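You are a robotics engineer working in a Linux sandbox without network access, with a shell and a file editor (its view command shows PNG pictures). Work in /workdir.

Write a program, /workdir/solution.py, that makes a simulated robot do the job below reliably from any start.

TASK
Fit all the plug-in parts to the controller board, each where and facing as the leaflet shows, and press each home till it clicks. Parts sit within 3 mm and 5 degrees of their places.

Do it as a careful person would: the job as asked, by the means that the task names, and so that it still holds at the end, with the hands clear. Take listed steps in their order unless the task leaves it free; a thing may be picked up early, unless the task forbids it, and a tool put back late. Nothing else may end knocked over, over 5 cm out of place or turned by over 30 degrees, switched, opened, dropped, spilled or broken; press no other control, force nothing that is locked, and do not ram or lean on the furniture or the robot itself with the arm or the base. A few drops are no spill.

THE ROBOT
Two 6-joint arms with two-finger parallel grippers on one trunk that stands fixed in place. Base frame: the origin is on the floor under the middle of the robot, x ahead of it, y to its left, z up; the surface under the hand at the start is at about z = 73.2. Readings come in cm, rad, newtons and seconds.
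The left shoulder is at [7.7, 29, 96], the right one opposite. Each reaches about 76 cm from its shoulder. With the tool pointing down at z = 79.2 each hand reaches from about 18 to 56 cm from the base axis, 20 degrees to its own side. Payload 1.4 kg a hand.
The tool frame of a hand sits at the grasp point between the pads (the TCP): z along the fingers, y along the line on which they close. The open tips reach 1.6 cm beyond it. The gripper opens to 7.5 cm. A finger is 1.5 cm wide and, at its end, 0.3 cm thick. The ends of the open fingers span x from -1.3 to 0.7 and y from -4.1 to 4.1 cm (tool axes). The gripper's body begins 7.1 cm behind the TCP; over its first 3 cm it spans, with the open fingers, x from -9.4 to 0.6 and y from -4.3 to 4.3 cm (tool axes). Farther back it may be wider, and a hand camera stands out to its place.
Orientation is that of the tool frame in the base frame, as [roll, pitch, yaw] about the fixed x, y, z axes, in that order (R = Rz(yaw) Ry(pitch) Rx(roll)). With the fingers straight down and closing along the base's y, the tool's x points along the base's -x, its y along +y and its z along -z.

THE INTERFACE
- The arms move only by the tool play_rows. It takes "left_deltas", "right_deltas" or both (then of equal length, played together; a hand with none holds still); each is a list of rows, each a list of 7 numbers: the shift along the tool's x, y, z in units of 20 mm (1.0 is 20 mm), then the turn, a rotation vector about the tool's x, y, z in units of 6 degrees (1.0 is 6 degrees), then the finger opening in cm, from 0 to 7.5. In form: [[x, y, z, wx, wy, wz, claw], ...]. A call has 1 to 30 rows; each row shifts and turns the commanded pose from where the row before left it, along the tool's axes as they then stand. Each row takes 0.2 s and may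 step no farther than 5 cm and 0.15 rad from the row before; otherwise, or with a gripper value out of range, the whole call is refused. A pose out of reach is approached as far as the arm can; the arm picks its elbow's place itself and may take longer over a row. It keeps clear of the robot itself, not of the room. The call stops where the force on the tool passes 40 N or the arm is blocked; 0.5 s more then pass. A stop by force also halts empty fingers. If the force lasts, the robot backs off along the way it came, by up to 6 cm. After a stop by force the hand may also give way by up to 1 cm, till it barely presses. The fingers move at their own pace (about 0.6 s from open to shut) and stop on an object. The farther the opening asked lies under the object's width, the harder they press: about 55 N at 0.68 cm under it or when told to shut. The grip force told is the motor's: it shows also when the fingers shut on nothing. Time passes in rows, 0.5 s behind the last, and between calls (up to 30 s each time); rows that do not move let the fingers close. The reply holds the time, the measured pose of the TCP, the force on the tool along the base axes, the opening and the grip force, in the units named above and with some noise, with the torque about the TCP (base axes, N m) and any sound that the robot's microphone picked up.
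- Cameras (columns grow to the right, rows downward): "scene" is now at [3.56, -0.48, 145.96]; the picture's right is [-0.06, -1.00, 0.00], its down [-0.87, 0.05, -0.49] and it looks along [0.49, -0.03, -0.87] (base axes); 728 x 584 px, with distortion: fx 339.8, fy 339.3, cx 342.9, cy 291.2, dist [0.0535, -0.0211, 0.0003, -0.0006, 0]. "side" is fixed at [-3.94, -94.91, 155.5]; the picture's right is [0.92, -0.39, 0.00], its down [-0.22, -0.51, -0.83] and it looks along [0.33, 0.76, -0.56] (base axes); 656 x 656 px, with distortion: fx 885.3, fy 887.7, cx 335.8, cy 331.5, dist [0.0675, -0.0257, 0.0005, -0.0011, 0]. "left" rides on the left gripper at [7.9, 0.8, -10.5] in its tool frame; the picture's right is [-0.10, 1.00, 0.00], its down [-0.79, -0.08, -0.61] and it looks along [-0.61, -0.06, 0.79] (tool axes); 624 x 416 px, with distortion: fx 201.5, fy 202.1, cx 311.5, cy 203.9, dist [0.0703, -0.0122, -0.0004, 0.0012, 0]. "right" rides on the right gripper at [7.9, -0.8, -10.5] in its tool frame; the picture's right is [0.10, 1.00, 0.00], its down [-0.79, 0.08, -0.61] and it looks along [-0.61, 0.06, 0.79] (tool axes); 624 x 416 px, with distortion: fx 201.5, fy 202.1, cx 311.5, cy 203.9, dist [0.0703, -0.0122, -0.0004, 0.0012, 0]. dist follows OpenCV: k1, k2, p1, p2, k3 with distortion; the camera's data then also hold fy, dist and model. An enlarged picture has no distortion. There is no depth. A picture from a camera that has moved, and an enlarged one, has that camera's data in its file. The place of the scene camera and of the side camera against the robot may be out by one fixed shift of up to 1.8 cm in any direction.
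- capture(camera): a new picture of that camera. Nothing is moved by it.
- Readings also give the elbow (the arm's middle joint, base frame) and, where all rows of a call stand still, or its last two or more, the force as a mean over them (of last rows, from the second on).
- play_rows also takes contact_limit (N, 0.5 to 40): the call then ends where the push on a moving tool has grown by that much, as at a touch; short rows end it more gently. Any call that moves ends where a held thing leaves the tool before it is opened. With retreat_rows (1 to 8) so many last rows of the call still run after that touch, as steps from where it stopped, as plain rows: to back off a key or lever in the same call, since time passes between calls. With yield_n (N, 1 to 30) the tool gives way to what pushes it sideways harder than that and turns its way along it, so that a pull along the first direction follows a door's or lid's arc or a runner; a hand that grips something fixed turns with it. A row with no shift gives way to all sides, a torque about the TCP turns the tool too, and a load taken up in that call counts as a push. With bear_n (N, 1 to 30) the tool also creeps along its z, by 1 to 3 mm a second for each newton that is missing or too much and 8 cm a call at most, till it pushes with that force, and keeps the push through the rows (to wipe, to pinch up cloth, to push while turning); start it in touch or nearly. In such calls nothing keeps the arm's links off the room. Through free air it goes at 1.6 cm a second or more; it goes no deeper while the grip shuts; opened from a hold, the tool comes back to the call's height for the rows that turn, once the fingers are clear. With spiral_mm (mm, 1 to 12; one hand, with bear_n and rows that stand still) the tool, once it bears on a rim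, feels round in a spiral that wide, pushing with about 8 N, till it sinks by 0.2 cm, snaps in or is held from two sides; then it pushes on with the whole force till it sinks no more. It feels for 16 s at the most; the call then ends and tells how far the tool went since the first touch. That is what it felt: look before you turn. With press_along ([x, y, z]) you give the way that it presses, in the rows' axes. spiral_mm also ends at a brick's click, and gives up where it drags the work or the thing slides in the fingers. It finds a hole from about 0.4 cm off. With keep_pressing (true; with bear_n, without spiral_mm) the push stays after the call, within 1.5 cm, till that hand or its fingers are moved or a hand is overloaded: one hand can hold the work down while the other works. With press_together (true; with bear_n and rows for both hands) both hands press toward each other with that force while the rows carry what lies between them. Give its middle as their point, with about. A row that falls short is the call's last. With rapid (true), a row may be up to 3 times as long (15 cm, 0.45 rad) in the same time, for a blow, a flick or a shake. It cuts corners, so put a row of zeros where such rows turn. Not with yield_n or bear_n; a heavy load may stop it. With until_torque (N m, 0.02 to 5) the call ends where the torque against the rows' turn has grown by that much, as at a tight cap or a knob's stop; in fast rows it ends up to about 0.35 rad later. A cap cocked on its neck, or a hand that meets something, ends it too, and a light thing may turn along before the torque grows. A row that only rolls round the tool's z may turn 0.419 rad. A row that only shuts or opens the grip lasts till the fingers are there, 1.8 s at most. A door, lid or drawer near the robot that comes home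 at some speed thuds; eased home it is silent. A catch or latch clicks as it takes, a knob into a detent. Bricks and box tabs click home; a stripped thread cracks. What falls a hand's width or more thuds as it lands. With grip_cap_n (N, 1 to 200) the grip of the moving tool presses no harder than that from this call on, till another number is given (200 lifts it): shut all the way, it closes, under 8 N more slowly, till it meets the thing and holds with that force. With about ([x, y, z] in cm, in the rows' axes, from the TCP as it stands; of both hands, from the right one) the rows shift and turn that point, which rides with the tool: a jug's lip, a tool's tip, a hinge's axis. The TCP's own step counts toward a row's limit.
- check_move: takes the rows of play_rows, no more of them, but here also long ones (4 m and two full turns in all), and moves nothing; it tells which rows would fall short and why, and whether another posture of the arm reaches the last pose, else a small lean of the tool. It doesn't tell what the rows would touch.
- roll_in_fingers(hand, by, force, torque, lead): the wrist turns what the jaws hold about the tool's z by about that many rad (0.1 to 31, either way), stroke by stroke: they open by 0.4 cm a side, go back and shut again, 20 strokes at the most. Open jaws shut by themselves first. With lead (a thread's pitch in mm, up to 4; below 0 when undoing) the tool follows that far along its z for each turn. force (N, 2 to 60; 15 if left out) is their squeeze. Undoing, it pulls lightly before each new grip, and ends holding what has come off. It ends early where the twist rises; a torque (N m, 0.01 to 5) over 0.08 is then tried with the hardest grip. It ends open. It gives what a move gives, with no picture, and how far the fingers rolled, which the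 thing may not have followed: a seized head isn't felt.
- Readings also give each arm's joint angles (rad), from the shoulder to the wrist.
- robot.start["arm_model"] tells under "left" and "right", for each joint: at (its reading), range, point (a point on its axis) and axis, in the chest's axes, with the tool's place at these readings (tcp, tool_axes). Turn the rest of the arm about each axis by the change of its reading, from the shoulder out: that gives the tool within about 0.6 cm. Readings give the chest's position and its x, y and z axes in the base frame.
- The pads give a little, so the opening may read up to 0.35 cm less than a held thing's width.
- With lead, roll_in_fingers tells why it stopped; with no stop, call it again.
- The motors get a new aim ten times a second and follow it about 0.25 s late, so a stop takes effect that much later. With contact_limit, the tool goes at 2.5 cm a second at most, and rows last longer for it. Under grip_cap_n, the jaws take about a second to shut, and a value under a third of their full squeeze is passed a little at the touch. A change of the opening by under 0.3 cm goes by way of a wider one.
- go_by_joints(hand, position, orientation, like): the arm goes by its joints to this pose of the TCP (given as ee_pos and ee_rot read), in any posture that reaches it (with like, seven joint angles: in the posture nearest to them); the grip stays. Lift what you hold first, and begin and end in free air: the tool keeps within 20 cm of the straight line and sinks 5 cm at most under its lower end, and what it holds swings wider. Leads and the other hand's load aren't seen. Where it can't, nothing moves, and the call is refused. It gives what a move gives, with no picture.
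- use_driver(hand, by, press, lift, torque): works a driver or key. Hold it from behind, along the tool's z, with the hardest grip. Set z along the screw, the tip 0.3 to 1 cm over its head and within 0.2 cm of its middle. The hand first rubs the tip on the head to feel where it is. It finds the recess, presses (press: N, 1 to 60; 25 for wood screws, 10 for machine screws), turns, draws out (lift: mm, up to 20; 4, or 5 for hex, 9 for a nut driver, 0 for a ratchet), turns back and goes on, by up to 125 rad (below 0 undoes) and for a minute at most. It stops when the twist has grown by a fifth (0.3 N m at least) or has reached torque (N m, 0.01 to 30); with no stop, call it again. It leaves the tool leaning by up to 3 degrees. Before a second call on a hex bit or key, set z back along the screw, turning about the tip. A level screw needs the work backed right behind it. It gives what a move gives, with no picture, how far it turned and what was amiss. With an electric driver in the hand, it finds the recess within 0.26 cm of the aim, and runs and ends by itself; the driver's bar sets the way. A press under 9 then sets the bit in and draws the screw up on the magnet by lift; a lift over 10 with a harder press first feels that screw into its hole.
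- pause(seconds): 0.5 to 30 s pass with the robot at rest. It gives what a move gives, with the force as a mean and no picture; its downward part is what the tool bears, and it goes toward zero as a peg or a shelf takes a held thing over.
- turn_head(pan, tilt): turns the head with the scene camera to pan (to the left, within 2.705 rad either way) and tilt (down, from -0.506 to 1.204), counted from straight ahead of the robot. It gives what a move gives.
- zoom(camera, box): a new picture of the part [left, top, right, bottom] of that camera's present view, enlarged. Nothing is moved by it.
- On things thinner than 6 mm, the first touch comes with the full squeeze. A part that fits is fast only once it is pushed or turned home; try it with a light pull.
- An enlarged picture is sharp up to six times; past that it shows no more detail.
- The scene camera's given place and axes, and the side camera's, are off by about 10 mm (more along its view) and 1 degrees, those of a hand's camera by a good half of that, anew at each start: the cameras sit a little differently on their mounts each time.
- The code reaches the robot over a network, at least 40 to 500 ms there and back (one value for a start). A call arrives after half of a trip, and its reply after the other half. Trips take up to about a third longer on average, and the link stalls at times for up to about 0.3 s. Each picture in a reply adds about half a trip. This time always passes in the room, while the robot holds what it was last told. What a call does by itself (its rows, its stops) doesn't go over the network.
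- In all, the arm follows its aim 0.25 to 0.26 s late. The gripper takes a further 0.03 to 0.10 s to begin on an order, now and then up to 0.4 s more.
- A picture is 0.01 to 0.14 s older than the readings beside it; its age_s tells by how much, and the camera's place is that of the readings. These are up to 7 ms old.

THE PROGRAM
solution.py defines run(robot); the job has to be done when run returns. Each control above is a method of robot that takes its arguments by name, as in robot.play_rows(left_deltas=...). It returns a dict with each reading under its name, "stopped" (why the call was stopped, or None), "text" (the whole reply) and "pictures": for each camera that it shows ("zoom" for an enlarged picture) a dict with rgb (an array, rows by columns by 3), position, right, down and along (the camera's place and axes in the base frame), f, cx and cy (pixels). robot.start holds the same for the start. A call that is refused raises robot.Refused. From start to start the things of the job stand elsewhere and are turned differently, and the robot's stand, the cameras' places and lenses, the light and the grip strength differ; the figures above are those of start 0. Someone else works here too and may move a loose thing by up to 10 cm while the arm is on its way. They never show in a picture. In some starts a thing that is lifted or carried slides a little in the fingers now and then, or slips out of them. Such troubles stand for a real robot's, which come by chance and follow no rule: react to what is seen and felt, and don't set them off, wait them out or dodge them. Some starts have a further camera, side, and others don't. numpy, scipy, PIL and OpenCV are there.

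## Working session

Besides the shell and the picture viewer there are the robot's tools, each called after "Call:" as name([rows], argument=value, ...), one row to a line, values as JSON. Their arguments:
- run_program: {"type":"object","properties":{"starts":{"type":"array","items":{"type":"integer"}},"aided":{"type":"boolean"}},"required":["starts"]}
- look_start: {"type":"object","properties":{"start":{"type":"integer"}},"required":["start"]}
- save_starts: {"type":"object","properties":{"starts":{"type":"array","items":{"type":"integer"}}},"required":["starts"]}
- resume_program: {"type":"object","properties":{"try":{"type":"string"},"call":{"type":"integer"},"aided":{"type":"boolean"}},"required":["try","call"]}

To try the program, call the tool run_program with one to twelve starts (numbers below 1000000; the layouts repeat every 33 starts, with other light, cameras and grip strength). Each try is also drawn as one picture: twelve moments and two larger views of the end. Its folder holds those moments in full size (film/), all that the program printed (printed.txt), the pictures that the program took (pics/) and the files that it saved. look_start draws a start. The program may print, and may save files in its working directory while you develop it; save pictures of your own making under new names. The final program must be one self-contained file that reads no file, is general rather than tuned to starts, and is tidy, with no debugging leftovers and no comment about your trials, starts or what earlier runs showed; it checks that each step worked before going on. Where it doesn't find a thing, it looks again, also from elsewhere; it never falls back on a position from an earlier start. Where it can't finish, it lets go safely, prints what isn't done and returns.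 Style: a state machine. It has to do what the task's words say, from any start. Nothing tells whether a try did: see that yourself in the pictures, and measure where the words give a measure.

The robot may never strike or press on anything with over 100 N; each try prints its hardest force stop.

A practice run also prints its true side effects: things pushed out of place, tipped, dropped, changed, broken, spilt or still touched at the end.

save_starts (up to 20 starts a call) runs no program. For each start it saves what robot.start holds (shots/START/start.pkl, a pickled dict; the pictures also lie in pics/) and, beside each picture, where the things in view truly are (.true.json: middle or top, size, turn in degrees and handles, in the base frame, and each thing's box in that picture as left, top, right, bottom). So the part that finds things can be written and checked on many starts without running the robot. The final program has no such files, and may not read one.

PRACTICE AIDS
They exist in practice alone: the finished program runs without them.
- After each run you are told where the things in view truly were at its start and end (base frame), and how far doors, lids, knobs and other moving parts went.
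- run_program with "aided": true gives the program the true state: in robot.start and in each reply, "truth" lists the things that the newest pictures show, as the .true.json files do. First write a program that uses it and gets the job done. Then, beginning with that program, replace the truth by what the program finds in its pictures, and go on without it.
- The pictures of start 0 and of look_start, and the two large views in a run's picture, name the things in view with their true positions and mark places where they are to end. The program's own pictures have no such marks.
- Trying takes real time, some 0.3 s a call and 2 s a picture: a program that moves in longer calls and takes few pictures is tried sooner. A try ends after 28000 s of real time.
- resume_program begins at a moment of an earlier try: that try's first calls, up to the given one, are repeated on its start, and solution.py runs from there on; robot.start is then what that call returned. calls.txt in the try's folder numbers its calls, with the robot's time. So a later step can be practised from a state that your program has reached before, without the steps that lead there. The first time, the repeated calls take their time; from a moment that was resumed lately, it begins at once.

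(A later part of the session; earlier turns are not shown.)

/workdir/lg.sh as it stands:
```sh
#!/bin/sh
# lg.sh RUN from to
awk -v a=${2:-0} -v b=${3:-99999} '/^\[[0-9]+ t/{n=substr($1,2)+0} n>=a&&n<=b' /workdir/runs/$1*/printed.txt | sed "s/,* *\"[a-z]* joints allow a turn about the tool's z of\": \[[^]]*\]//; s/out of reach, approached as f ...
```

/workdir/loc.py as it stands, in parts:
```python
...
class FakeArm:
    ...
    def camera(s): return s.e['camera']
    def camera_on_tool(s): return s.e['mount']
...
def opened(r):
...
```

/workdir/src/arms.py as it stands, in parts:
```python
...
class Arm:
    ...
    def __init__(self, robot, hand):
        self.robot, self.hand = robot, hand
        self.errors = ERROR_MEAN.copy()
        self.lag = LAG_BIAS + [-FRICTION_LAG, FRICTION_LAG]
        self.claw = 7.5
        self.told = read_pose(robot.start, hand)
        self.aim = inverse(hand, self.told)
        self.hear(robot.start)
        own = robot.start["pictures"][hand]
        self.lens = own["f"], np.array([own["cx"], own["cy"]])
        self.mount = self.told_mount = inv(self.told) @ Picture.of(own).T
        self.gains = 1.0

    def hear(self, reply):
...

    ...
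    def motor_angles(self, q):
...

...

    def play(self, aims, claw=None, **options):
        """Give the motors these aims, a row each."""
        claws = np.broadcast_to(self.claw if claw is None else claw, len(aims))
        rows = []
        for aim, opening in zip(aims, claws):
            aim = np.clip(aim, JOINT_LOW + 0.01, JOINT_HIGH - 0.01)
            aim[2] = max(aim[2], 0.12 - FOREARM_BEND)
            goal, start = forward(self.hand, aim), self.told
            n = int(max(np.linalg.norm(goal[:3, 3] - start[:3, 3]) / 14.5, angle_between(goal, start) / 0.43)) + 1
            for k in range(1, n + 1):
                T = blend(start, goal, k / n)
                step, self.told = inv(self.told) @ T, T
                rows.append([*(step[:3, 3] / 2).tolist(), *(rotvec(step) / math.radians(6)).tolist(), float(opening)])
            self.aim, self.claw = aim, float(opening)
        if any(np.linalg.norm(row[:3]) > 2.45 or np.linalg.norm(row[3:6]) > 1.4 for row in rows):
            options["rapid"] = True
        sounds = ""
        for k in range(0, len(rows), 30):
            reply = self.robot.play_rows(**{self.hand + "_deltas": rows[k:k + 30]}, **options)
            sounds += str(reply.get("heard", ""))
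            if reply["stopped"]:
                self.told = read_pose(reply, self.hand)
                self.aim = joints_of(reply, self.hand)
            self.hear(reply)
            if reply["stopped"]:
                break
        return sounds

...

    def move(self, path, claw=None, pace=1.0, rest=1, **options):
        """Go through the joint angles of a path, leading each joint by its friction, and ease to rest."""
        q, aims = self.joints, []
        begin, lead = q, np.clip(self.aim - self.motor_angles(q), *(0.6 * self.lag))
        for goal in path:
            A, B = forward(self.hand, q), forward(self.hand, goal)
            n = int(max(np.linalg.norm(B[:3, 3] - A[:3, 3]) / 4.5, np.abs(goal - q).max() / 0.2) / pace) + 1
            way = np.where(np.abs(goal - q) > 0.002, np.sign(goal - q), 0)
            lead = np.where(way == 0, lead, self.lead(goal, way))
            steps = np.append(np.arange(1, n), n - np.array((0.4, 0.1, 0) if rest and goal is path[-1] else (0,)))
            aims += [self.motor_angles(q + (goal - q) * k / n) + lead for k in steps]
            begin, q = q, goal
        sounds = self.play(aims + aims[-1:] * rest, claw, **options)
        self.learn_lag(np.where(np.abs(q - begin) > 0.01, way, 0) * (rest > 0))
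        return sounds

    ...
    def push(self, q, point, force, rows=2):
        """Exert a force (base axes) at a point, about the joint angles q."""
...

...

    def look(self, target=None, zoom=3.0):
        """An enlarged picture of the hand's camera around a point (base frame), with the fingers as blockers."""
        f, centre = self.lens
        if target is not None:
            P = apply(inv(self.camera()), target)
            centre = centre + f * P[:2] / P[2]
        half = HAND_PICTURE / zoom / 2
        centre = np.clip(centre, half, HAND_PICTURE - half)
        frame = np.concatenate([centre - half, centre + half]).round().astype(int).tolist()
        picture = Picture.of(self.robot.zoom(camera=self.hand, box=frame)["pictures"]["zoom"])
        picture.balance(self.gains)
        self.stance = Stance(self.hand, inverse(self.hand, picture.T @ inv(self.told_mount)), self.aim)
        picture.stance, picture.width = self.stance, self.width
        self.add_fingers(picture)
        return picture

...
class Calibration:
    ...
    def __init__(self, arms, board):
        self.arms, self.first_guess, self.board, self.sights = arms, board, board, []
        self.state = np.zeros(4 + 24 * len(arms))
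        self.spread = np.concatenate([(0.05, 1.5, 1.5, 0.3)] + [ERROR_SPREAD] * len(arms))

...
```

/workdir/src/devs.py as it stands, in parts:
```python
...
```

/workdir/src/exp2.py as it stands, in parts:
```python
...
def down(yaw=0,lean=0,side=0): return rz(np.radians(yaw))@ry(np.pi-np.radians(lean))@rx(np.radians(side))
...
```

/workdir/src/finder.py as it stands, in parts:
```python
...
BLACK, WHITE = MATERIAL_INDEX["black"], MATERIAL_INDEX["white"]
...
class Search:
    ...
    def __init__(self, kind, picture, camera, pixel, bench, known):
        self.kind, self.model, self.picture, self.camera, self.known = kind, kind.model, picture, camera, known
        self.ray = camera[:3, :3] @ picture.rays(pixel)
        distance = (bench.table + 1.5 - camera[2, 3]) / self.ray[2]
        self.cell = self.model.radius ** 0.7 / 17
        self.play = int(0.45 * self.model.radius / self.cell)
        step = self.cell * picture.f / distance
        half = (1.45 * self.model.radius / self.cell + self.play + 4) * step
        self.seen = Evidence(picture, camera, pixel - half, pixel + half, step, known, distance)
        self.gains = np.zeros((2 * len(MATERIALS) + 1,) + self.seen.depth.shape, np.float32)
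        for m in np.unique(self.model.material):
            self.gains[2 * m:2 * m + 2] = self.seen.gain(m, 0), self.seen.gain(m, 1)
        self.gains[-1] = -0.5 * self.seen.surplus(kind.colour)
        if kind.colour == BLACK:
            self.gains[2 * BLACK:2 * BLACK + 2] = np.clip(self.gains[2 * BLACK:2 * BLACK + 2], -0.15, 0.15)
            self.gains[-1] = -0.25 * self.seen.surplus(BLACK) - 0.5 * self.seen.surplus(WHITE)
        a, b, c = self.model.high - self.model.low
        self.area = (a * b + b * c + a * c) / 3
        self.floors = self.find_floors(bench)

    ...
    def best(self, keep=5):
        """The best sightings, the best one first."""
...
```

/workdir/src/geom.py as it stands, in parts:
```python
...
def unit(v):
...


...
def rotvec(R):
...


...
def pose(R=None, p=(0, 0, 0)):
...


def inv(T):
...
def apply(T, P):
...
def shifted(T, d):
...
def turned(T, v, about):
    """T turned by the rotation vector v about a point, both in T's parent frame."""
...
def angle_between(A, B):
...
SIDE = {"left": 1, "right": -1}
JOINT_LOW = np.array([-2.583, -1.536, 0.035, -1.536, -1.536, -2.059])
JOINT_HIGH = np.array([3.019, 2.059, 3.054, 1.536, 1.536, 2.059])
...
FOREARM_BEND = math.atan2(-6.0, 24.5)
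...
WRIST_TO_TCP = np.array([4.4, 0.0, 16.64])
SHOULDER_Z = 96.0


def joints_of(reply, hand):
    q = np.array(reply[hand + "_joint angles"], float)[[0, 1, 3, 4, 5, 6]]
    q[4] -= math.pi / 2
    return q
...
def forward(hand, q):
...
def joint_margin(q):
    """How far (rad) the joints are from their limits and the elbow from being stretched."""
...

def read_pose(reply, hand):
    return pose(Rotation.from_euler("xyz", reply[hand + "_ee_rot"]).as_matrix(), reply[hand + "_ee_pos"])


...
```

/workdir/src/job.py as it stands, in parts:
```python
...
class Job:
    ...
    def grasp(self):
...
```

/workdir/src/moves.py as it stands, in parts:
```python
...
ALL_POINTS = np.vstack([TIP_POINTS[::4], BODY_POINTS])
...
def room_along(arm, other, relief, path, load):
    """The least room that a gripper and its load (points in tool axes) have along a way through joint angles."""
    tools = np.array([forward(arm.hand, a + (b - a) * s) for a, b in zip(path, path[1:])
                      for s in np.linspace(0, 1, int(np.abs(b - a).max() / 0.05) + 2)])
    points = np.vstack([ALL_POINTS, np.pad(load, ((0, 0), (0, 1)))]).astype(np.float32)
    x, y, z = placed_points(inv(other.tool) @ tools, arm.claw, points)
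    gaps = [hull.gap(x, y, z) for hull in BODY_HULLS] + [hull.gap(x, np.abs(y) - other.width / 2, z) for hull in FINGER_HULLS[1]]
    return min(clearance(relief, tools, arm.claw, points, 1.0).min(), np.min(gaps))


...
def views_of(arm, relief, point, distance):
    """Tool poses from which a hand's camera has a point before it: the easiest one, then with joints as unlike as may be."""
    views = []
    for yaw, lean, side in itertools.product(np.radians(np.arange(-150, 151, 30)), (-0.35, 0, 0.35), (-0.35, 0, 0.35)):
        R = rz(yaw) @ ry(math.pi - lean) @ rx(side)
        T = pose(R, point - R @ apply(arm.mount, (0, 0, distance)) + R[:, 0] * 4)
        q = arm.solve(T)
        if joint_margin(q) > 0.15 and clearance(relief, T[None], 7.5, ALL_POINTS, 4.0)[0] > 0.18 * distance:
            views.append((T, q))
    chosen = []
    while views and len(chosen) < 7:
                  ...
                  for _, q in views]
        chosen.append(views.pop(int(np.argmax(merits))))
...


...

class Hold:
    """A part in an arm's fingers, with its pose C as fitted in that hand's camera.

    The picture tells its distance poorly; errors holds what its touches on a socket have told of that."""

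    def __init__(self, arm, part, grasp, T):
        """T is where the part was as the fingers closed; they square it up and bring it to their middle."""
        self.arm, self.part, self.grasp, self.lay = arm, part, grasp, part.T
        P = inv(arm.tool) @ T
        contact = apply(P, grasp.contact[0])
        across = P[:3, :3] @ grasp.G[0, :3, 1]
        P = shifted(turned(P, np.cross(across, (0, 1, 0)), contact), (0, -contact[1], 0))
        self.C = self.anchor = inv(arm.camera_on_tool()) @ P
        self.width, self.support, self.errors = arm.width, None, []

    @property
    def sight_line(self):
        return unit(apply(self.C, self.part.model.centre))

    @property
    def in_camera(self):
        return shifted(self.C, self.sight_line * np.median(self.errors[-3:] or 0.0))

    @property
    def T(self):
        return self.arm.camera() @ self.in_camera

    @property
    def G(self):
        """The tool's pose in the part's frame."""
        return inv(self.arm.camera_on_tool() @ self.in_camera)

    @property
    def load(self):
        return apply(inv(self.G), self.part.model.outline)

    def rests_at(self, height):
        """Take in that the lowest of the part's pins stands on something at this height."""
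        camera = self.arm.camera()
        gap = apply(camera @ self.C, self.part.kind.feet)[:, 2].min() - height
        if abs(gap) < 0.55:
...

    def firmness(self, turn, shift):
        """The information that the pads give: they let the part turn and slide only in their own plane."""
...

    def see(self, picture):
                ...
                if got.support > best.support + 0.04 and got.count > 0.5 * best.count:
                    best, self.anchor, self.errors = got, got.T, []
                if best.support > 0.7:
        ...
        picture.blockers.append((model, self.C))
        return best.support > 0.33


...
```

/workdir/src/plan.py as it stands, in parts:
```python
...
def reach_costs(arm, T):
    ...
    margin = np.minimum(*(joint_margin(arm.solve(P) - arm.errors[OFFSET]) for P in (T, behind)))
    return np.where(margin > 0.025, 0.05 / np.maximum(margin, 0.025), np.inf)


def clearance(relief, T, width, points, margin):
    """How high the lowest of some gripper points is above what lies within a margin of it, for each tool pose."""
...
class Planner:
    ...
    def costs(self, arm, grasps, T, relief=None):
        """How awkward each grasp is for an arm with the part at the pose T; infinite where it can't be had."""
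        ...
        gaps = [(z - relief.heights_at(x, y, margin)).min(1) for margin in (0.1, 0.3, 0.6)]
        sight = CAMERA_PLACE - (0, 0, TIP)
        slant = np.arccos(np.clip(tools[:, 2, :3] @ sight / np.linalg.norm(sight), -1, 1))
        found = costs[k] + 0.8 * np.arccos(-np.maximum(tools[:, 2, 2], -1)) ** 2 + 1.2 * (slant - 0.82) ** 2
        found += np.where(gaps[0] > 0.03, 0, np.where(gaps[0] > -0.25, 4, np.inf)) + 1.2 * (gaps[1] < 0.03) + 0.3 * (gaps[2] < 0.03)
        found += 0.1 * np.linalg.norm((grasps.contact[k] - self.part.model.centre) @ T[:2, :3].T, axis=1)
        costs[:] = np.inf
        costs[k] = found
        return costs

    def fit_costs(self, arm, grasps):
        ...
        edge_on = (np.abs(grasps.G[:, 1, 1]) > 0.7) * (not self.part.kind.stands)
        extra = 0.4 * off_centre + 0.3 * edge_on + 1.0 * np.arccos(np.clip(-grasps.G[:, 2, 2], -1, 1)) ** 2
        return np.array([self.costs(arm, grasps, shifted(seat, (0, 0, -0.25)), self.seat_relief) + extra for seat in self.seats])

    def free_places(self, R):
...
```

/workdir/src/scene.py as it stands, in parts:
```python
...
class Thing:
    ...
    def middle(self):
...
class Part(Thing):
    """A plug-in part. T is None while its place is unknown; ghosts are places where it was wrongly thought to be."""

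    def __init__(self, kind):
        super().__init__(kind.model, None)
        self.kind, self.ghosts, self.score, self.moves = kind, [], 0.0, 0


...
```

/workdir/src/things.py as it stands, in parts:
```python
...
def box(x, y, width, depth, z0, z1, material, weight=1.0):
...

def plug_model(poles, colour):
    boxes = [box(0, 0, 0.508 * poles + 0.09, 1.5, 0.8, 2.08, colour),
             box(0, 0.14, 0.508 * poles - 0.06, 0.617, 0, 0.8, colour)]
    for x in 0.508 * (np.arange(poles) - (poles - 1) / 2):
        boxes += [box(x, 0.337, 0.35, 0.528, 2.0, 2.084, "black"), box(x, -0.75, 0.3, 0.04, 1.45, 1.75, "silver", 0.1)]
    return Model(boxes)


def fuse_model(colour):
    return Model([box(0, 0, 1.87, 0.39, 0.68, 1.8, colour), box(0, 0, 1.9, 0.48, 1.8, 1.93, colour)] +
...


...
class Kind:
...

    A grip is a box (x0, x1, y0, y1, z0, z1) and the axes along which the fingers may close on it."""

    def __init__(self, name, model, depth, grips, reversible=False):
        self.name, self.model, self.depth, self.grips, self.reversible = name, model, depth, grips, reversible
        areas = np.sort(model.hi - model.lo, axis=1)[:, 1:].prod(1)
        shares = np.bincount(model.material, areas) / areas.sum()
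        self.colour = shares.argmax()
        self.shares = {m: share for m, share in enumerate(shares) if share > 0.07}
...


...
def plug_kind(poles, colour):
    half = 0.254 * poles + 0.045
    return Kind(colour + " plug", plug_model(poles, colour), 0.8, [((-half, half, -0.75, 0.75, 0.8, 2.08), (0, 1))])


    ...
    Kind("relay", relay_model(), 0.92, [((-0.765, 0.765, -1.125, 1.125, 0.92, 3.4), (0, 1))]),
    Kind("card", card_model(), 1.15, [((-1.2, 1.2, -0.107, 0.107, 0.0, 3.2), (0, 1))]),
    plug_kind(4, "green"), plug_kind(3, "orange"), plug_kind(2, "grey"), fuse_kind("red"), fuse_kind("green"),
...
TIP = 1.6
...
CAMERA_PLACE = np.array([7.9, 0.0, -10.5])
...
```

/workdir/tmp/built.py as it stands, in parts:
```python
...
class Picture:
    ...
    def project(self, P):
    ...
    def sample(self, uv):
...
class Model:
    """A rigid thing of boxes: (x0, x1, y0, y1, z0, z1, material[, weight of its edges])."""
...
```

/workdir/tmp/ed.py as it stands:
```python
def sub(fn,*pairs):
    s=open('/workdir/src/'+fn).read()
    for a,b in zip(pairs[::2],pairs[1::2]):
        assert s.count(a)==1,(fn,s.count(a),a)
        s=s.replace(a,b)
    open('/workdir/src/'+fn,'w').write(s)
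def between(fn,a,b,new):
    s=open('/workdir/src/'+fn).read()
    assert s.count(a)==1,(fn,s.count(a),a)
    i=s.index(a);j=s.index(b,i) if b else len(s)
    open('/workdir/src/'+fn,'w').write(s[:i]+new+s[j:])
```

```bash
cd /workdir && grep -h "out of reach" runs/025*/printed.txt | head -3 | cut -c1-600; grep -n "out of reach" runs/025*/calls.txt | head -3 | cut -c1-400; cat loc.py | head -40; cat view.py
```

```text
   #49 extra {'left hand out of reach, approached as far as the arm can': "row 5 (row 5: the arm would meet the robot's body; short by 0.4 cm and 0.0 rad)", "left joints allow a turn about the tool's z of": [2.094, 0.0]}
   #425 extra {'left hand out of reach, approached as far as the arm can': "row 10 (row 10: the arm would meet the robot's body; short by 0.3 cm and 0.0 rad)", "left joints allow a turn about the tool's z of": [0.0, -0.524]}
   #427 extra {'left hand out of reach, approached as far as the arm can': "row 1 (row 1: the arm would meet the robot's body; short by 1.4 cm and 0.052 rad)", "left joints allow a turn about the tool's z of": [0.0, -0.524]}
"""loc.py run n...: replays locate on logged pictures"""
import sys;sys.path.insert(0,'/workdir/src')
from devlib import *
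import finder,moves
from job import *
np.set_printoptions(precision=2)
def picture_of(run,n):
    F=sorted(f for f in glob.glob(run+'/pics/*.png') if not os.path.basename(f).startswith('000'))
    ns=[int(c[0]) for c in (l.split()[:4] for l in open(run+'/calls.txt')) if len(c)>1 and any(w.startswith(('zoom','capture')) for w in c[1:])]
    return load(F[ns.index(n)])
class FakeArm:
    def __init__(s,run,e): s.e=e;s.run=run;s.width=e['width']
    def camera(s): return s.e['camera']
    def camera_on_tool(s): return s.e['mount']
    @property
    def tool(s): return s.e['camera']@inv(s.e['mount'])
    def look(s,*a):
        p=picture_of(s.run,s.e['n']);p.balance(s.e['gains']);h=gripper_hulls(inv(s.e['mount']),s.width);p.blockers=h[:1]+h[3:];s.p=p;return p
def opened(r):
    run=glob.glob('/workdir/runs/%s*'%r)[0];L=pickle.load(open(run+'/log.pkl','rb'));return run,L,{e['n']:e for e in L['log']}
def others_of(e):
    out=[]
    for k,T in e['others']: q=Part(KINDS[k]);q.T=T;out.append(q)
    return out
if __name__=='__main__':
    run,L,log=opened(sys.argv[1]);ims=[]
    pol=Search.polish
    def polish(s,T,firm):
        r=pol(s,T,firm);e=pose_error(r.T,part.T,part.model.centre)
        if not firm: print('   a %.2f e %.2f s %.2f'%(r.areas,r.edges,r.score),np.degrees(e[:3]).round(),e[3:])
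        return r
    Search.polish=polish
    for n in map(int,sys.argv[2:]):
        e=log[n];part=Part(KINDS[e['kind']]);part.T=e['T'];arm=FakeArm(run,e)
        T=locate(arm,part,L['bench'],others_of(e));print(n,e['kind'],'%.2f'%part.score,None if T is None else pose_error(T,part.T,part.model.centre))
        ims.append(overlay([(part.model,inv(e['camera'])@(part.T if T is None else T))],arm.p,size=330,pad=40))
    montage(ims,4,labels=sys.argv[2:])
"""view.py run out.jpg size cols n1 n2 ... : overlays of hand pictures (prefix r: raw, w: whole)"""
import sys;sys.path.insert(0,'/workdir/src')
from devlib import *
import job
from job import *
run=glob.glob('/workdir/runs/%s*'%sys.argv[1])[0];size=int(sys.argv[3]);cols=int(sys.argv[4])
L=pickle.load(open(run+'/log.pkl','rb'));log={e['n']:e for e in L['log']}
def picture_of(run,n):
    F=sorted(f for f in glob.glob(run+'/pics/*.png') if not os.path.basename(f).startswith('000'))
    calls=[l.split()[:4] for l in open(run+'/calls.txt')]
    ns=[int(c[0].strip('.:')) for c in calls if len(c)>1 and any(w.startswith(('zoom','capture')) for w in c[1:])]
    return load(F[ns.index(n)])
if __name__=='__main__':
    ims=[]
    for a in sys.argv[5:]:
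        n=int(a.lstrip('rw'));e=log[n];p=picture_of(run,n);items=[]
        if e['kind']:
            m=KINDS[e['kind']].model
            if 'C2' in e: items.append((m,e['C2']))
            elif e.get('found') is not None: items.append((m,inv(e['camera'])@e['found']))
            elif e.get('got') is not None: items.append((m,e['got']))
            elif e['T'] is not None: items.append((m,inv(e['camera'])@e['T']))
        if 'w' in a or not items: lo=np.zeros(2,int);hi=p.size
        else:
            uv=p.project(apply(items[0][1],m.outline));c=(uv.min(0)+uv.max(0))/2;h=np.ptp(uv,axis=0).max()*0.85
            lo=np.clip(c-h,0,p.size-60).astype(int);hi=np.clip(c+h,lo+60,p.size).astype(int)
        if 'board' in e: items.append((board_with([STEPS[k] for k in e['fitted']]),e['board']))
        s=size/max(hi-lo)
        im=cv2.resize(p.rgb[lo[1]:hi[1],lo[0]:hi[0],::-1],None,fx=s,fy=s,interpolation=cv2.INTER_CUBIC)
        hulls=gripper_hulls(inv(e['mount']),e['width']);p.blockers=hulls[:1]+hulls[3:]
        if 'r' not in a:
            for k,(m,C) in enumerate(items):
                E=Edges(m,p,C,3);p.blockers.append((m,C))
                for q in (p.project(apply(C,E.P))-lo+.5)*s-.5: cv2.circle(im,(int(q[0]*16),int(q[1]*16)),12,[(0,255,255),(255,0,255)][k],-1,cv2.LINE_AA,4)
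        ims.append(im)
    montage(ims,cols,'/workdir/tmp/'+sys.argv[2],sys.argv[5:])
```

```bash
cd /workdir && python - <<'E'
import json,glob,numpy as np
rows=[]
for s in range(33):
    t=json.load(open(f'shots/{s}/pics/000_scene.true.json'))['things']
    card=[x for x in t if x['name']=='memory card'][0]['centre']
    P=np.array([x['centre'] for x in t if any(k in x['name'] for k in('driver','processor','relay','card','plug','fuse','bridge')) and 'pack' not in x['name']])
    print(s,len(P),'board',round(card[0]-7.3),round(card[1]-29),'x',P[:,0].min(),P[:,0].max(),'y',P[:,1].min(),P[:,1].max(),end=' | ' if s%2==0 else '\n')
print(sorted({x['name'] for x in t}))
E
grep -c . runs/023*/printed.txt; ./lg.sh 023 0 9999 150 | grep -E "^\[|off" | awk '/^\[/{print; next} {print}' | grep -E "align|press|off" | head -70
```

```text
0 13 board 48 -1 x 29.4 59.4 y -26.0 28.0 | 1 13 board 48 -6 x 30.5 61.5 y -43.7 23.0
2 13 board 38 4 x 20.8 62.7 y -33.2 36.4 | 3 13 board 48 -6 x 29.6 63.9 y -38.7 29.8
4 13 board 48 -1 x 33.5 64.4 y -21.9 33.2 | 5 13 board 38 -1 x 19.5 52.0 y -31.0 28.0
6 13 board 42 -6 x 23.9 60.2 y -41.6 28.2 | 7 13 board 42 4 x 25.3 58.1 y -33.7 35.4
8 13 board 42 -1 x 28.0 64.1 y -35.9 28.0 | 9 13 board 52 -11 x 35.2 61.3 y -44.1 24.5
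10 13 board 38 -6 x 21.6 57.9 y -45.9 29.9 | 11 13 board 48 -1 x 32.9 59.7 y -34.1 34.8
12 13 board 42 -6 x 28.1 57.7 y -31.0 31.7 | 13 13 board 42 -1 x 25.0 62.3 y -41.1 36.7
14 13 board 32 -1 x 19.8 56.5 y -40.7 39.7 | 15 13 board 42 -11 x 26.5 54.5 y -38.1 26.8
16 13 board 42 -6 x 30.5 57.2 y -31.0 24.0 | 17 13 board 42 -11 x 25.9 59.9 y -48.5 19.8
18 13 board 38 -16 x 21.2 58.5 y -50.7 21.4 | 19 13 board 48 4 x 29.8 70.6 y -28.7 39.5
20 13 board 42 4 x 28.2 68.0 y -29.2 34.6 | 21 13 board 48 -11 x 33.9 59.3 y -48.9 29.4
22 13 board 38 -11 x 19.8 49.9 y -48.9 29.3 | 23 13 board 38 -1 x 20.4 52.9 y -38.8 28.0
24 13 board 42 -1 x 27.0 64.0 y -40.8 28.0 | 25 13 board 42 4 x 27.5 63.4 y -25.9 33.0
26 13 board 38 -6 x 19.6 50.8 y -40.0 35.7 | 27 13 board 48 -1 x 29.1 60.5 y -39.8 28.0
28 13 board 42 4 x 23.2 68.4 y -31.3 40.9 | 29 13 board 38 -1 x 21.9 56.8 y -36.1 36.4
30 13 board 48 -1 x 28.0 57.1 y -36.0 34.3 | 31 13 board 48 -1 x 29.5 61.6 y -27.1 37.0
32 13 board 42 -1 x 28.1 56.7 y -34.8 31.4 | ['controller board leaflet', 'fan bridge', 'flat fuse', 'memory card', 'processor module', 'relay', 'stepper driver', 'terminal plug']
714
[41 t62 r57] align blue driver
      off [ 0.57 -0.66  0.96] [-0.6 -0.1 -0.6] F [-0. -0.  1.]
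      off [ 0.02 -0.14 -0.06] [0.  0.3 0. ] F [-1.  1.  6.]
      off [ 0.01 -0.02 -0.06] [ 0.2  0.2 -0.1] F [-2.  0.  3.]
[65 t86 r76] press blue driver
      off [ 0.01  0.07 -0.69] [ 0.2  0.5 -0.2] F [-4.  2. 14.]
[82 t107 r93] align blue driver
      off [ 0.11 -1.71 -0.01] [-1.4  1.4 -1.3] F [-0. -0.  2.]
      off [ 0.01  0.03 -0.03] [ 0.1 -0.3  0. ] F [ 2. -1.  3.]
[96 t122 r104] press blue driver
      off [ 0.01  0.07 -0.65] [ 0.3 -0.6  0.1] F [ 2. -1. 14.]
[130 t163 r129] align blue driver
      off [1.14 0.27 0.77] [-0.9 -0.5 -1.2] F [-0. -0.  2.]
      off [-0.01 -0.03 -0.12] [0.  0.  0.1] F [4. 2. 6.]
[144 t177 r141] press blue driver
      off [-0.01  0.03 -0.65] [0.1 0.2 0.1] F [-1.  0. 18.]
[165 t201 r156] align purple driver
      off [ 0.32 -0.73  1.16] [ 0.1 -0.4 -0.9] F [-3.  3.  0.]
      off [ 0.03  0.01 -0.  ] [ 0.4 -0.5  0.2] F [ 0. -0.  4.]
[180 t216 r167] press purple driver
      off [ 0.04 -0.07 -0.58] [-0.2 -0.5  0.2] F [-4.  4. 16.]
[196 t236 r183] align processor
      off [-0.1  -0.22  0.86] [-0.5  0.4 -0.4] F [-0.  1.  2.]
      off [ 0.02 -0.02 -0.11] [-0.   0.3  0.2] F [ 0. -0.  5.]
[206 t247 r191] press processor
      off [ 0.16 -0.01 -0.69] [0.2 0.2 0.1] F [ 1. -0. 20.]
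[228 t273 r207] align relay
      off [0.16 0.01 1.55] [-0.   0.3 -0.1] F [-6. -4. -1.]
      off [ 0.17  0.01 -0.31] [-0.1 -0.5  0.5] F [1. 1. 5.]
      off [ 0.06 -0.29 -0.33] [-0.8 -0.2  0. ] F [0. 1. 3.]
      off [ 0.05 -0.11 -0.34] [-0.4 -0.3  0. ] F [3. 2. 4.]
      off [ 0.21 -0.21 -0.3 ] [-0.3 -0.6  0.1] F [ 0. -0.  5.]
      off [ 0.03  0.05 -0.31] [-0.1  0.1 -0. ] F [2. 0. 5.]
[286 t330 r248] press relay
[316 t368 r279] align relay
      off [0.1  0.01 1.41] [0.2 0.4 0. ] F [-1. -0.  1.]
      off [-0.04  0.35  0.01] [0.5 0.  0.3] F [5. 2. 8.]
      off [ 0.01 -0.07 -0.02] [-0.  -0.4  0.4] F [-0.  0.  2.]
[338 t391 r296] press relay
      off [ 0.02 -0.05 -0.87] [ 0.2 -0.5  0.3] F [-1. -2. 19.]
```

```bash
cd /workdir && ./lg.sh 025 0 9999 150 | grep -E "^\[.*(align|press)|off|push" | head -60; cat tmp/p1.py; cat tmp/d8.py | head -30
```

```text
[92 t146 r131] align card
      off [-0.39  0.5   1.08] [1.  0.3 0.3] F [-1. -1.  2.] []
      off [-0.05 -0.01 -0.24] [-0.2  0.1 -0.2] F [-0. -1.  3.] []
      off [ 0.19  0.01 -0.03] [-0.2  0.1 -0.2] F [-0. -1.  3.] [-0.32]
      off [-0.03 -0.04  0.2 ] [-0.   0.2 -0.2] F [-1. -0.  4.] [-0.32]
      off [-0.17 -0.05  0.08] [-0.   0.2 -0.2] F [-1. -0.  4.] [-0.32  0.04]
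      off [ 0.36 -0.59 -0.31] [-1.3 -1.3 -0.1] F [-1. -0.  1.] [-0.32  0.04]
      off [ 0.49 -0.58 -0.19] [-1.3 -1.3 -0.1] F [-1. -0.  1.] [-0.32  0.04 -0.59]
      off [ 0.11  0.01 -0.03] [-0.3 -0.6 -0.2] F [-0.  1.  3.] [-0.32  0.04 -0.59]
      off [ 0.1   0.01 -0.03] [-0.3 -0.6 -0.2] F [-0.  1.  3.] [ 0.04 -0.59 -0.32]
      off [-0.07  0.02  0.19] [ 0.4  0.1 -0. ] F [-4. -2.  5.] [ 0.04 -0.59 -0.32]
      off [-0.07  0.02  0.19] [ 0.4  0.1 -0. ] F [-4. -2.  5.] [-0.59 -0.32  0.03]
[137 t192 r166] press card
   push -14.0 [-0. -1. 12.] 
   push -19.0 [-1. -1. 16.] 
   push -24.0 [-3. -2. 21.] 
   push -29.0 [-3. -1. 25.] 
   push -34.0 [ 0. -0. 28.] 
      off [-0.11 -0.01  0.15] [-0.1 -0.2  0.1] F [ 0. -0. 28.] [-0.59 -0.32  0.03]
   push -1.0 [-2. -0.  8.] 
[145 t201 r173] align card
      off [-0.15  0.08  1.15] [-0.1  0.1  0.5] F [-5. -3.  1.] [-0.59 -0.32  0.03]
      off [ 0.16  0.01 -0.29] [ 0.3 -0.6 -0.3] F [1. 1. 2.] [-0.59 -0.32  0.03]
      off [ 0.16  0.01 -0.29] [ 0.3 -0.6 -0.3] F [1. 1. 2.] [-0.32  0.03 -0.71]
      off [-0.19  0.06  0.19] [0.2 0.3 0.5] F [-2. -1.  5.] [-0.32  0.03 -0.71]
      off [-0.45  0.04 -0.03] [0.2 0.3 0.5] F [-2. -1.  5.] [ 0.03 -0.71  0.03]
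      off [ 0.   -0.29 -0.03] [-0.9  0.4 -0.2] F [-2. -1.  4.] [ 0.03 -0.71  0.03]
      off [ 0.01 -0.29 -0.02] [-0.9  0.4 -0.2] F [-2. -1.  4.] [-0.71  0.03  0.02]
      off [-0.1  -0.02 -0.18] [ 0.2 -0.  -0. ] F [0. 0. 3.] [-0.71  0.03  0.02]
      off [-0.1  -0.02 -0.18] [ 0.2 -0.  -0. ] F [0. 0. 3.] [ 0.03  0.02 -0.2 ]
      off [ 0.01  0.03 -0.08] [ 0.2 -0.4 -0.1] F [-0.  1.  2.] [ 0.03  0.02 -0.2 ]
      off [ 0.06  0.03 -0.04] [ 0.2 -0.4 -0.1] F [-0.  1.  2.] [ 0.02 -0.2  -0.03]
[193 t247 r209] press card
   push -14.0 [-1.  0.  7.] 
   push -19.0 [ 2.  1. 10.] snap
      off [-0.52 -0.06 -0.87] [-0.5  2.3  0. ] F [ 2.  1. 10.] []
   push -1.0 [-3. -1.  1.] 
[226 t294 r239] align green plug
      off [-0.61  0.41  1.25] [0.5 0.  0.4] F [ 0. -0.  2.] []
      off [-0.06 -0.19 -0.32] [-0.8  0.5 -0.2] F [ 1. -0.  3.] []
      off [-0.25 -0.15 -0.03] [-0.8  0.5 -0.2] F [ 1. -0.  3.] [-0.35]
      off [-0.07  0.01 -0.08] [-0.6  0.4 -0.1] F [ 2. -0.  4.] [-0.35]
      off [-0.09  0.01 -0.05] [-0.6  0.4 -0.1] F [ 2. -0.  4.] [-0.35 -0.41]
[248 t317 r256] press green plug
   push -14.0 [ 1.  0. 11.] 
   push -19.0 [-1.  1. 14.] 
   push -24.0 [ 1. -0. 19.] snap
      off [-0.02 -0.01 -0.75] [-0.8  0.2 -0.1] F [ 1. -0. 19.] [-0.35 -0.41]
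   push -1.0 [ 0. -2.  2.] 
[266 t340 r273] align orange plug
      off [-0.62 -0.74  1.4 ] [ 0.1 -0.   1.1] F [0. 0. 2.] []
      off [ 0.14 -0.1  -0.1 ] [-0.3  0.1 -0.3] F [2. 2. 5.] []
      off [ 0.15 -0.21 -0.05] [-0.3  0.1 -0.3] F [2. 2. 5.] [-0.12]
      off [-0.08 -0.07 -0.04] [-0.  -0.5  0.5] F [1. 1. 4.] [-0.12]
      off [-0.08 -0.06 -0.05] [-0.  -0.5  0.5] F [1. 1. 4.] [-0.12 -0.09]
[282 t357 r287] press orange plug
   push -14.0 [ 2.  2. 12.] 
   push -19.0 [-1.  1. 17.] 
   push -24.0 [ 2.  2. 21.] 
   push -29.0 [ 1.  2. 25.] 
import sys,time;sys.path.insert(0,'/workdir/src')
from devs import *
from plan import *
class A:
    def __init__(s,h): s.hand=h;s.errors=np.zeros(24)
    def solve(s,T): return inverse(s.hand,T)
arms=[A('left'),A('right')]
def gs(g):
    f=int(g.family[0]);ph=(f%48//2)*15;ph-=360*(ph>180)
    return '%s%+d%s tip%s c%.2f'%('xy'[f//48],ph,'-+'[f%2],apply(g.G[0],[-.09,0,1.6]).round(1).tolist(),g.cost[0])
def ps(p):
    if not np.isfinite(p.cost): return 'NONE'
    return '%.1f %s %s %s'%(p.cost,p.arm.hand[0],gs(p.grasp),p.action)+(' > '+gs(p.taken) if p.action=='pass' else '')+(' %s z%.1f'%(p.T[:2,3].round(),p.T[2,2]) if p.action!='fit' else '')
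if __name__=='__main__':
  t0=time.time();print([len(grasps_of(k)) for k in KINDS.values()],len(TIP_POINTS),len(BODY_POINTS),time.time()-t0)
  for s in map(int,sys.argv[1:]):
    p,cam,b=bench_of(s);parts=[Part(KINDS[k]) for _,k,_ in STEPS]
    for q,T in zip(parts,pickle.load(open(f'/workdir/tmp/found{s}.pkl','rb'))): q.T=T
    def seats(i): 
        S=b.board.T@pose(None,STEPS[i][2]);return [S]+[S@pose(rz(np.pi))]*parts[i].kind.reversible
    def go(i,due):
        q=parts[i]
        for n in range(4):
            t0=time.time();pl=Planner(arms,b,q,[o for o in parts if o is not q],seats(i),due);P=pl.pick_up();o=ps(P)
            while P.action=='pass' and len(o)<300: P=pl.carry_on(P.taker,P.taken,q.T);o+=' | '+ps(P)[:6]+str(P.action)
            print(s,STEPS[i][0],'' if due else 'aside','%.1fs'%(time.time()-t0),o)
            if not np.isfinite(P.cost): q.T=seats(i)[0] if due else q.T;return
            q.T=P.T
            if P.action=='fit' or not due: return
    for i,q in enumerate(parts):
        c=apply(inv(b.board.T)@q.T,q.model.corners)
        if ((np.abs(c[:,0])<9.3)&(np.abs(c[:,1])<6.4)).any(): go(i,False)
    for i in range(13): go(i,True)
import sys,time;sys.path.insert(0,'/workdir/src')
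from devs import *
from finder import *
ims=[]
for s in LAY:
    p,cam,b=bench_of(s);t=[t for t in truth(s) if t['name']=='memory card'][0];k=KINDS['card']
    px=p.project(apply(inv(cam),t['centre']));S=Search(k,p,cam,px-[0,6],b,b.things);r=S.best(4)[0]
    print(s,'%.2f %.2f'%(r.areas,r.edges),apply(r.T,k.model.centre)-t['centre'],'%.2f yaw %.0f'%(r.T[2,2],np.degrees(np.arctan2(r.T[1,0],r.T[0,0]))))
    ims.append(overlay([(k.model,inv(cam)@r.T)],p,size=200))
montage(ims,8,labels=LAY)
```

```bash
cd /workdir/tmp && cat > e1.py <<'E'
from ed import *
sub('geom.py','''SHOULDER_Z = 96.0
''','''SHOULDER_Z = 96.0
# The robot keeps these balls on the tool (x, y, z, radius) clear of its pedestal and of the arm's own column.
PEDESTAL_EDGE, COLUMN_RADIUS = np.array([19.0, 88.0]), 9.5
GUARDED = np.array([(0, 0, 0, -2), (-4.4, 0, -6, 2.2), (-4.4, 0, -11, 1.7), (-4.4, 0, -16.6, 0.1), (8.2, 0, -11.5, -1.1),
                    (-4.4, 4, -5, 0), (-4.4, -4, -5, 0)])
''','''def read_pose(''','''def body_room(hand, T):
    """The room between the robot's body and a hand at one or many tool poses."""
    P = GUARDED[:, :3] @ np.swapaxes(T[..., :3, :3], -1, -2) + T[..., None, :3, 3]
    beyond = P[..., ::2] - PEDESTAL_EDGE
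    pedestal = np.linalg.norm(np.maximum(beyond, 0), axis=-1) + np.minimum(beyond.max(-1), 0)
    column = np.linalg.norm(P[..., :2] - (6.0, 30.0 * SIDE[hand]), axis=-1) - COLUMN_RADIUS
    return (np.minimum(pedestal, column) - GUARDED[:, 3]).min(-1)


def read_pose(''')
between('arms.py','''    def play(self''','''    def move(self''','''    def rows_to(self, aims, claws):
        """The rows that give the motors these aims."""
        rows, told, last = [], self.told, self.aim
        for aim, opening in zip(aims, claws):
            aim = np.clip(aim, JOINT_LOW + 0.01, JOINT_HIGH - 0.01)
            aim[2] = max(aim[2], 0.12 - FOREARM_BEND)
            n = int((np.abs(aim - last) @ (55, 55, 50, 25, 18, 5)) / 14.5 + np.abs(aim - last).sum() / 1.5) + 1
            n = max(n, int(angle_between(forward(self.hand, aim), told) / 0.36) + 1)
            for k in range(1, n + 1):
                T = forward(self.hand, last + (aim - last) * k / n)
                step, told = inv(told) @ T, T
                rows.append([*(step[:3, 3] / 2).tolist(), *(rotvec(step) / math.radians(6)).tolist(), float(opening)])
            last = aim
        return rows, last

    def play(self, aims, claw=None, **options):
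        """Give the motors these aims, a row each. Gives what was heard."""
        claws = np.broadcast_to(self.claw if claw is None else claw, len(aims))
        rows, self.aim = self.rows_to(aims, claws)
        self.told, self.claw = forward(self.hand, self.aim), float(claws[-1])
        if any(np.linalg.norm(row[:3]) > 2.45 or np.linalg.norm(row[3:6]) > 1.4 for row in rows):
            options["rapid"] = True
        sounds = ""
        for k in range(0, len(rows), 30):
            reply = self.robot.play_rows(**{self.hand + "_deltas": rows[k:k + 30]}, **options)
            sounds += str(reply.get("heard", ""))
            self.fell_short = "out of reach" in reply["text"]
            if reply["stopped"] or self.fell_short:
                self.told, self.aim, self.adrift = read_pose(reply, self.hand), joints_of(reply, self.hand), True
                self.hear(reply)
                if not reply["stopped"]:
                    self.jump(self.aim + self.lag.mean(0))
                break
            self.hear(reply)
        return sounds

    def allows(self, path):
        """Whether the robot would let the arm go through these joint angles."""
        rows = self.rows_to([self.motor_angles(q) for q in path], [self.claw] * len(path))[0]
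        return len(rows) > 30 or "would fall short" not in self.robot.check_move(**{self.hand + "_deltas": rows})["text"]

    def jump(self, aim):
        """Go to an aim by the robot's own planner, if it can; that also puts the commanded pose beyond doubt."""
        T = forward(self.hand, aim)
        try:
            reply = self.robot.go_by_joints(hand=self.hand, position=T[:3, 3].tolist(),
                                            orientation=Rotation.from_matrix(T[:3, :3]).as_euler("xyz").tolist())
        except self.robot.Refused:
            return
        self.aim, self.told, self.adrift = np.array(aim, float), T, False
        self.hear(reply)

''')
sub('arms.py','''        self.claw = 7.5
''','''        self.claw, self.adrift, self.fell_short = 7.5, False, False
''','''    def look(self, target''','''    def holds(self, width):
        """Whether the fingers have stopped on something of about this width."""
        return max(width - 0.6, 0.25 * width) < self.width < width + 0.5

    def look(self, target''','(0.05, 1.5, 1.5, 0.3)','(0.015, 1.5, 1.5, 0.3)')
sub('plan.py','''    return np.where(margin > 0.025, 0.05 / np.maximum(margin, 0.025), np.inf)
''','''    room = np.minimum(*(body_room(arm.hand, P) for P in (T, behind)))
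    return np.where((margin > 0.025) & (room > 0.8), 0.05 / np.maximum(margin, 0.025) + 0.8 * np.maximum(4 - room, 0), np.inf)


def slants(T):
    """How far from upright a hand's camera looks at the fingertips, for each tool pose."""
    return np.arccos(np.clip(T[:, 2, :3] @ unit(CAMERA_PLACE - (0, 0, TIP)), -1, 1))
''','''        sight = CAMERA_PLACE - (0, 0, TIP)
        slant = np.arccos(np.clip(tools[:, 2, :3] @ sight / np.linalg.norm(sight), -1, 1))
''','','1.2 * (slant - 0.82) ** 2','1.2 * (slants(tools) - 0.82) ** 2',
'''        costs[:] = np.inf
''','''        found += 2.5 * sum(grasps.family[k] == family for hand, family in self.part.failures if hand == arm.hand)
        costs[:] = np.inf
''','''        extra = 0.4 * off_centre + 0.3 * edge_on + 1.0 * np.arccos(np.clip(-grasps.G[:, 2, 2], -1, 1)) ** 2
''','''        extra = 0.4 * off_centre + 0.3 * edge_on + 1.0 * np.arccos(np.clip(-grasps.G[:, 2, 2], -1, 1)) ** 2
        extra += 50 * np.maximum(slants(grasps.G) - 0.9, 0) ** 2
''')
sub('scene.py','''    """A plug-in part. T is None while its place is unknown; ghosts are places where it was wrongly thought to be."""''',
'''    """A plug-in part. T is None while its place is unknown. Ghosts are places where it was wrongly thought to be,
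    failures the hands and families of grasps with which it came to grief."""''',
'self.kind, self.ghosts, self.score, self.moves = kind, [], 0.0, 0','self.kind, self.ghosts, self.failures, self.score, self.moves = kind, [], [], 0.0, 0')
sub('moves.py','''    return min(clearance(relief, tools, arm.claw, points, 1.0).min(), np.min(gaps))''',
'''    return min(clearance(relief, tools, arm.claw, points, 1.0).min(), np.min(gaps), body_room(arm.hand, tools).min())''',
'''        if joint_margin(q) > 0.15 and clearance(relief, T[None], 7.5, ALL_POINTS, 4.0)[0] > 0.18 * distance:
''','''        room = min(clearance(relief, T[None], 7.5, ALL_POINTS, 4.0)[0], body_room(arm.hand, T))
        if joint_margin(q) > 0.15 and room > 0.18 * distance:
''')
between('moves.py','''class Hold:''','''    def firmness''','''class Hold:
    """A part in an arm's fingers, with its pose C as fitted in that hand's camera.

    A picture tells the part's distance poorly. belief weighs the errors that it may have, by how the part touched down."""

    ERRORS = np.linspace(-0.8, 0.8, 81)
    UNTOUCHED = 1 / (1 + (ERRORS / 0.2) ** 2) ** 1.5

    def __init__(self, arm, part, grasp, T):
        """T is where the part was as the fingers closed; they square it up and bring it to their middle."""
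        self.arm, self.part, self.grasp, self.lay = arm, part, grasp, part.T
        P = inv(arm.tool) @ T
        contact = apply(P, grasp.contact[0])
        across = P[:3, :3] @ grasp.G[0, :3, 1]
        P = shifted(turned(P, np.cross(across, (0, 1, 0)), contact), (0, -contact[1], 0))
        self.C = self.anchor = inv(arm.camera_on_tool()) @ P
        self.width, self.support, self.belief, self.centred = arm.width, None, self.UNTOUCHED, None

    @property
    def sight_line(self):
        return unit(apply(self.C, self.part.model.centre))

    @property
    def error(self):
        return self.ERRORS[self.belief.argmax()]

    @property
    def in_camera(self):
        return shifted(self.C, self.sight_line * self.error)

    @property
    def T(self):
        return self.arm.camera() @ self.in_camera

    @property
    def G(self):
        """The tool's pose in the part's frame."""
        return inv(self.arm.camera_on_tool() @ self.in_camera)

    @property
    def load(self):
        return apply(inv(self.G), self.part.model.outline)

    def touches(self, rim):
        """Take in that the pins stand on a socket's rim, in its mouth or beside it. Gives the chance of the mouth."""
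        kind, V = self.part.kind, inv(rim) @ self.arm.camera()
        misses = apply(V @ self.C, kind.feet) - kind.feet + self.ERRORS[:, None, None] * (V[:3, :3] @ self.sight_line)
        sunk, aside = -misses[..., 2].min(1), np.abs(misses[..., :2]).max((1, 2))
        self.centred = 1 / (1 + (aside / 0.115) ** 6)
        on_rim = 1 / (1 + (sunk / 0.07) ** 2) ** 1.5
        entered = 1 / (1 + (np.minimum(sunk, 0) / 0.04) ** 4) / (1 + (np.maximum(sunk, 0) / kind.give) ** 2)
        self.weigh(self.centred * entered + (1 - self.centred) * (on_rim + 0.1 * (sunk > 0) * (aside > 0.25)))
        return self.centred @ self.belief / self.belief.sum()

    def weigh(self, likelihood):
        belief = self.belief * (likelihood + 0.02)
        self.belief = 0.97 * belief / belief.max() + 0.03 * self.UNTOUCHED

''')
sub('moves.py','best, self.anchor, self.errors = got, got.T, []','best, self.anchor, self.belief = got, got.T, self.UNTOUCHED',
'return best.support > 0.33','return best.support > 0.33 and self.arm.holds(self.width)')
sub('things.py','''    A grip is a box (x0, x1, y0, y1, z0, z1) and the axes along which the fingers may close on it."""

    def __init__(self, name, model, depth, grips, reversible=False):
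        self.name, self.model, self.depth, self.grips, self.reversible = name, model, depth, grips, reversible
''','''    A grip is a box (x0, x1, y0, y1, z0, z1) and the axes along which the fingers may close on it.
    give is about how far it sinks into its socket under a light push."""

    def __init__(self, name, model, depth, grips, reversible=False, give=0.15):
        self.name, self.model, self.depth, self.grips = name, model, depth, grips
        self.reversible, self.give = reversible, give
''','[((-1.2, 1.2, -0.107, 0.107, 0.0, 3.2), (0, 1))]),','[((-1.2, 1.2, -0.107, 0.107, 0.0, 3.2), (0, 1))], give=0.45),')
between('things.py','def plug_model','def fuse_model','''def plug_model(poles, colour):
    boxes = [box(0, 0, 0.5 * poles + 0.09, 1.48, 0.79, 2.05, colour), box(0, 0.14, 0.5 * poles - 0.06, 0.61, 0, 0.79, colour)]
    for x in 0.5 * (np.arange(poles) - (poles - 1) / 2):
        boxes += [box(x, 0.332, 0.345, 0.52, 2.0, 2.054, "black"), box(x, -0.74, 0.3, 0.04, 1.43, 1.72, "silver", 0.1)]
    return Model(boxes)


''')
sub('things.py','''    half = 0.254 * poles + 0.045
''','''    half = 0.25 * poles + 0.045
''','0.8, [((-half, half, -0.75, 0.75, 0.8, 2.08), (0, 1))])','0.8, [((-half, half, -0.74, 0.74, 0.79, 2.05), (0, 1))])')
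sub('finder.py','''            self.gains[2 * BLACK:2 * BLACK + 2] = np.clip(self.gains[2 * BLACK:2 * BLACK + 2], -0.15, 0.15)
''','''            light = np.clip((self.seen.rgb.mean(2) - 70) / 40, 0, 1) * ~self.seen.blind
            self.gains[2 * BLACK:2 * BLACK + 2] = np.clip(self.gains[2 * BLACK:2 * BLACK + 2], -0.15, 0.15) - 0.4 * light
''')
E
python e1.py && cd .. && python loc.py 025 35 && python tmp/d8.py
```

```text
   a -0.46 e 0.93 s 0.47 [-1. -3.  0.] [ 0.42 -0.   -0.17]
   a -0.17 e 1.00 s 0.83 [  -7.    1. -179.] [ 0.25  0.03 -0.08]
   a -0.01 e 0.44 s 0.43 [-28. -53. -12.] [-1.53  0.73  0.94]
   a -0.01 e 0.45 s 0.44 [141. -22.  64.] [-1.53  0.71  0.93]
   a -0.02 e 0.41 s 0.39 [-66.  39. 149.] [-1.78  0.8   1.13]
   a -0.02 e 0.48 s 0.46 [ 18. 122. -32.] [-1.77  0.8   1.12]
   a -0.06 e 0.29 s 0.23 [ 70. -53.  39.] [-1.03  0.74  0.72]
   a -0.03 e 0.45 s 0.42 [ 18. 123. -31.] [-1.69  0.87  1.04]
   a 0.00 e 0.00 s 0.00 [ 2. -3. 92.] [ 0.07 -8.92 -0.1 ]
   a 0.00 e 0.00 s 0.00 [  -4.   -1. -148.] [ 0.07 -8.92 -0.1 ]
   a 0.00 e 0.00 s 0.00 [  -3.   -2. -108.] [ 0.07 -8.92 -0.1 ]
   a 0.00 e 0.00 s 0.00 [ 0. -3. 32.] [ 0.07 -8.92 -0.1 ]
   a 0.00 e 0.00 s 0.00 [  -4.   -1. -128.] [-1.87 -7.55  1.4 ]
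   a 0.00 e 0.00 s 0.00 [ 2. -3. 92.] [ 0.07 -8.92 -0.1 ]
   a 0.00 e 0.00 s 0.00 [-73. -70. -67.] [22.43 10.23 -1.59]
   a 0.00 e 0.00 s 0.00 [ 70. -73.  69.] [22.43 10.23 -1.59]
   a 0.00 e 0.00 s 0.00 [-66.  68.  72.] [22.43 10.23 -1.59]
   a 0.00 e 0.00 s 0.00 [ 68.  66. -69.] [22.43 10.23 -1.59]
   a 0.00 e 0.00 s 0.00 [ 39. -87.  39.] [22.68  8.67 -1.59]
   a 0.00 e 0.00 s 0.00 [-73. -70. -67.] [22.43 10.23 -1.59]
35 card 0.83 [-0.12  0.02 -3.13  0.25  0.03 -0.08]
0 0.34 0.91 [-0.164 -0.055  0.193] 1.00 yaw -91
1 0.32 0.89 [-0.145 -0.064  0.192] 1.00 yaw -91
2 0.23 0.87 [-0.142 -0.076  0.195] 1.00 yaw -91
3 0.19 0.88 [-0.135 -0.06   0.19 ] 1.00 yaw -91
4 0.28 0.87 [-0.139 -0.065  0.188] 1.00 yaw -91
5 0.29 0.89 [-0.136 -0.064  0.193] 1.00 yaw -91
6 0.30 0.87 [-0.131 -0.061  0.194] 1.00 yaw -91
7 0.22 0.88 [-0.126 -0.032  0.196] 1.00 yaw -91
8 0.40 0.87 [-0.141 -0.054  0.193] 1.00 yaw -91
9 0.46 0.92 [-0.161 -0.016  0.185] 1.00 yaw -91
10 0.29 0.88 [-0.119 -0.08   0.193] 1.00 yaw -91
11 0.16 0.88 [-0.148 -0.086  0.193] 1.00 yaw -91
13 0.39 0.88 [-0.134 -0.047  0.194] 1.00 yaw -91
17 0.22 0.92 [-0.148 -0.053  0.188] 1.00 yaw -91
27 0.07 0.88 [-0.151 -0.07   0.193] 1.00 yaw -91
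```

```bash
cd /workdir && python view.py 025 m.jpg 420 2 r35 35 && python - <<'E'
import sys;sys.path.insert(0,'/workdir')
from loc import *
run,L,log=opened('025');e=log[35];arm=FakeArm(run,e);p=arm.look()
m=KINDS['card'].model
for P in [(0,-.1,2.8),(0,-.1,2.2),(0,-.1,1.7),(1.15,-.1,2.5),(2,-1,1.3),(-2,2,1.3)]:
    print(P,p.sample(p.project(apply(inv(e['camera'])@e['found']@pose(rz(np.pi)),np.array([P])))))
print(inv(e['found']@pose(rz(np.pi)))@e['camera'])
E
```

```text
(0, -0.1, 2.8) [[91.85 71.81 71.08]]
(0, -0.1, 2.2) [[90.23 70.92 71.58]]
(0, -0.1, 1.7) [[83.58 67.17 66.67]]
(1.15, -0.1, 2.5) [[24.3  14.12 16.08]]
(2, -1, 1.3) [[155.1  108.33 118.99]]
(-2, 2, 1.3) [[114.83  77.35  85.7 ]]
[[ -0.99   0.09   0.07  -1.48]
 [  0.1    0.41   0.9  -15.78]
 [  0.05   0.91  -0.42  13.06]
 [  0.     0.     0.     1.  ]]
```

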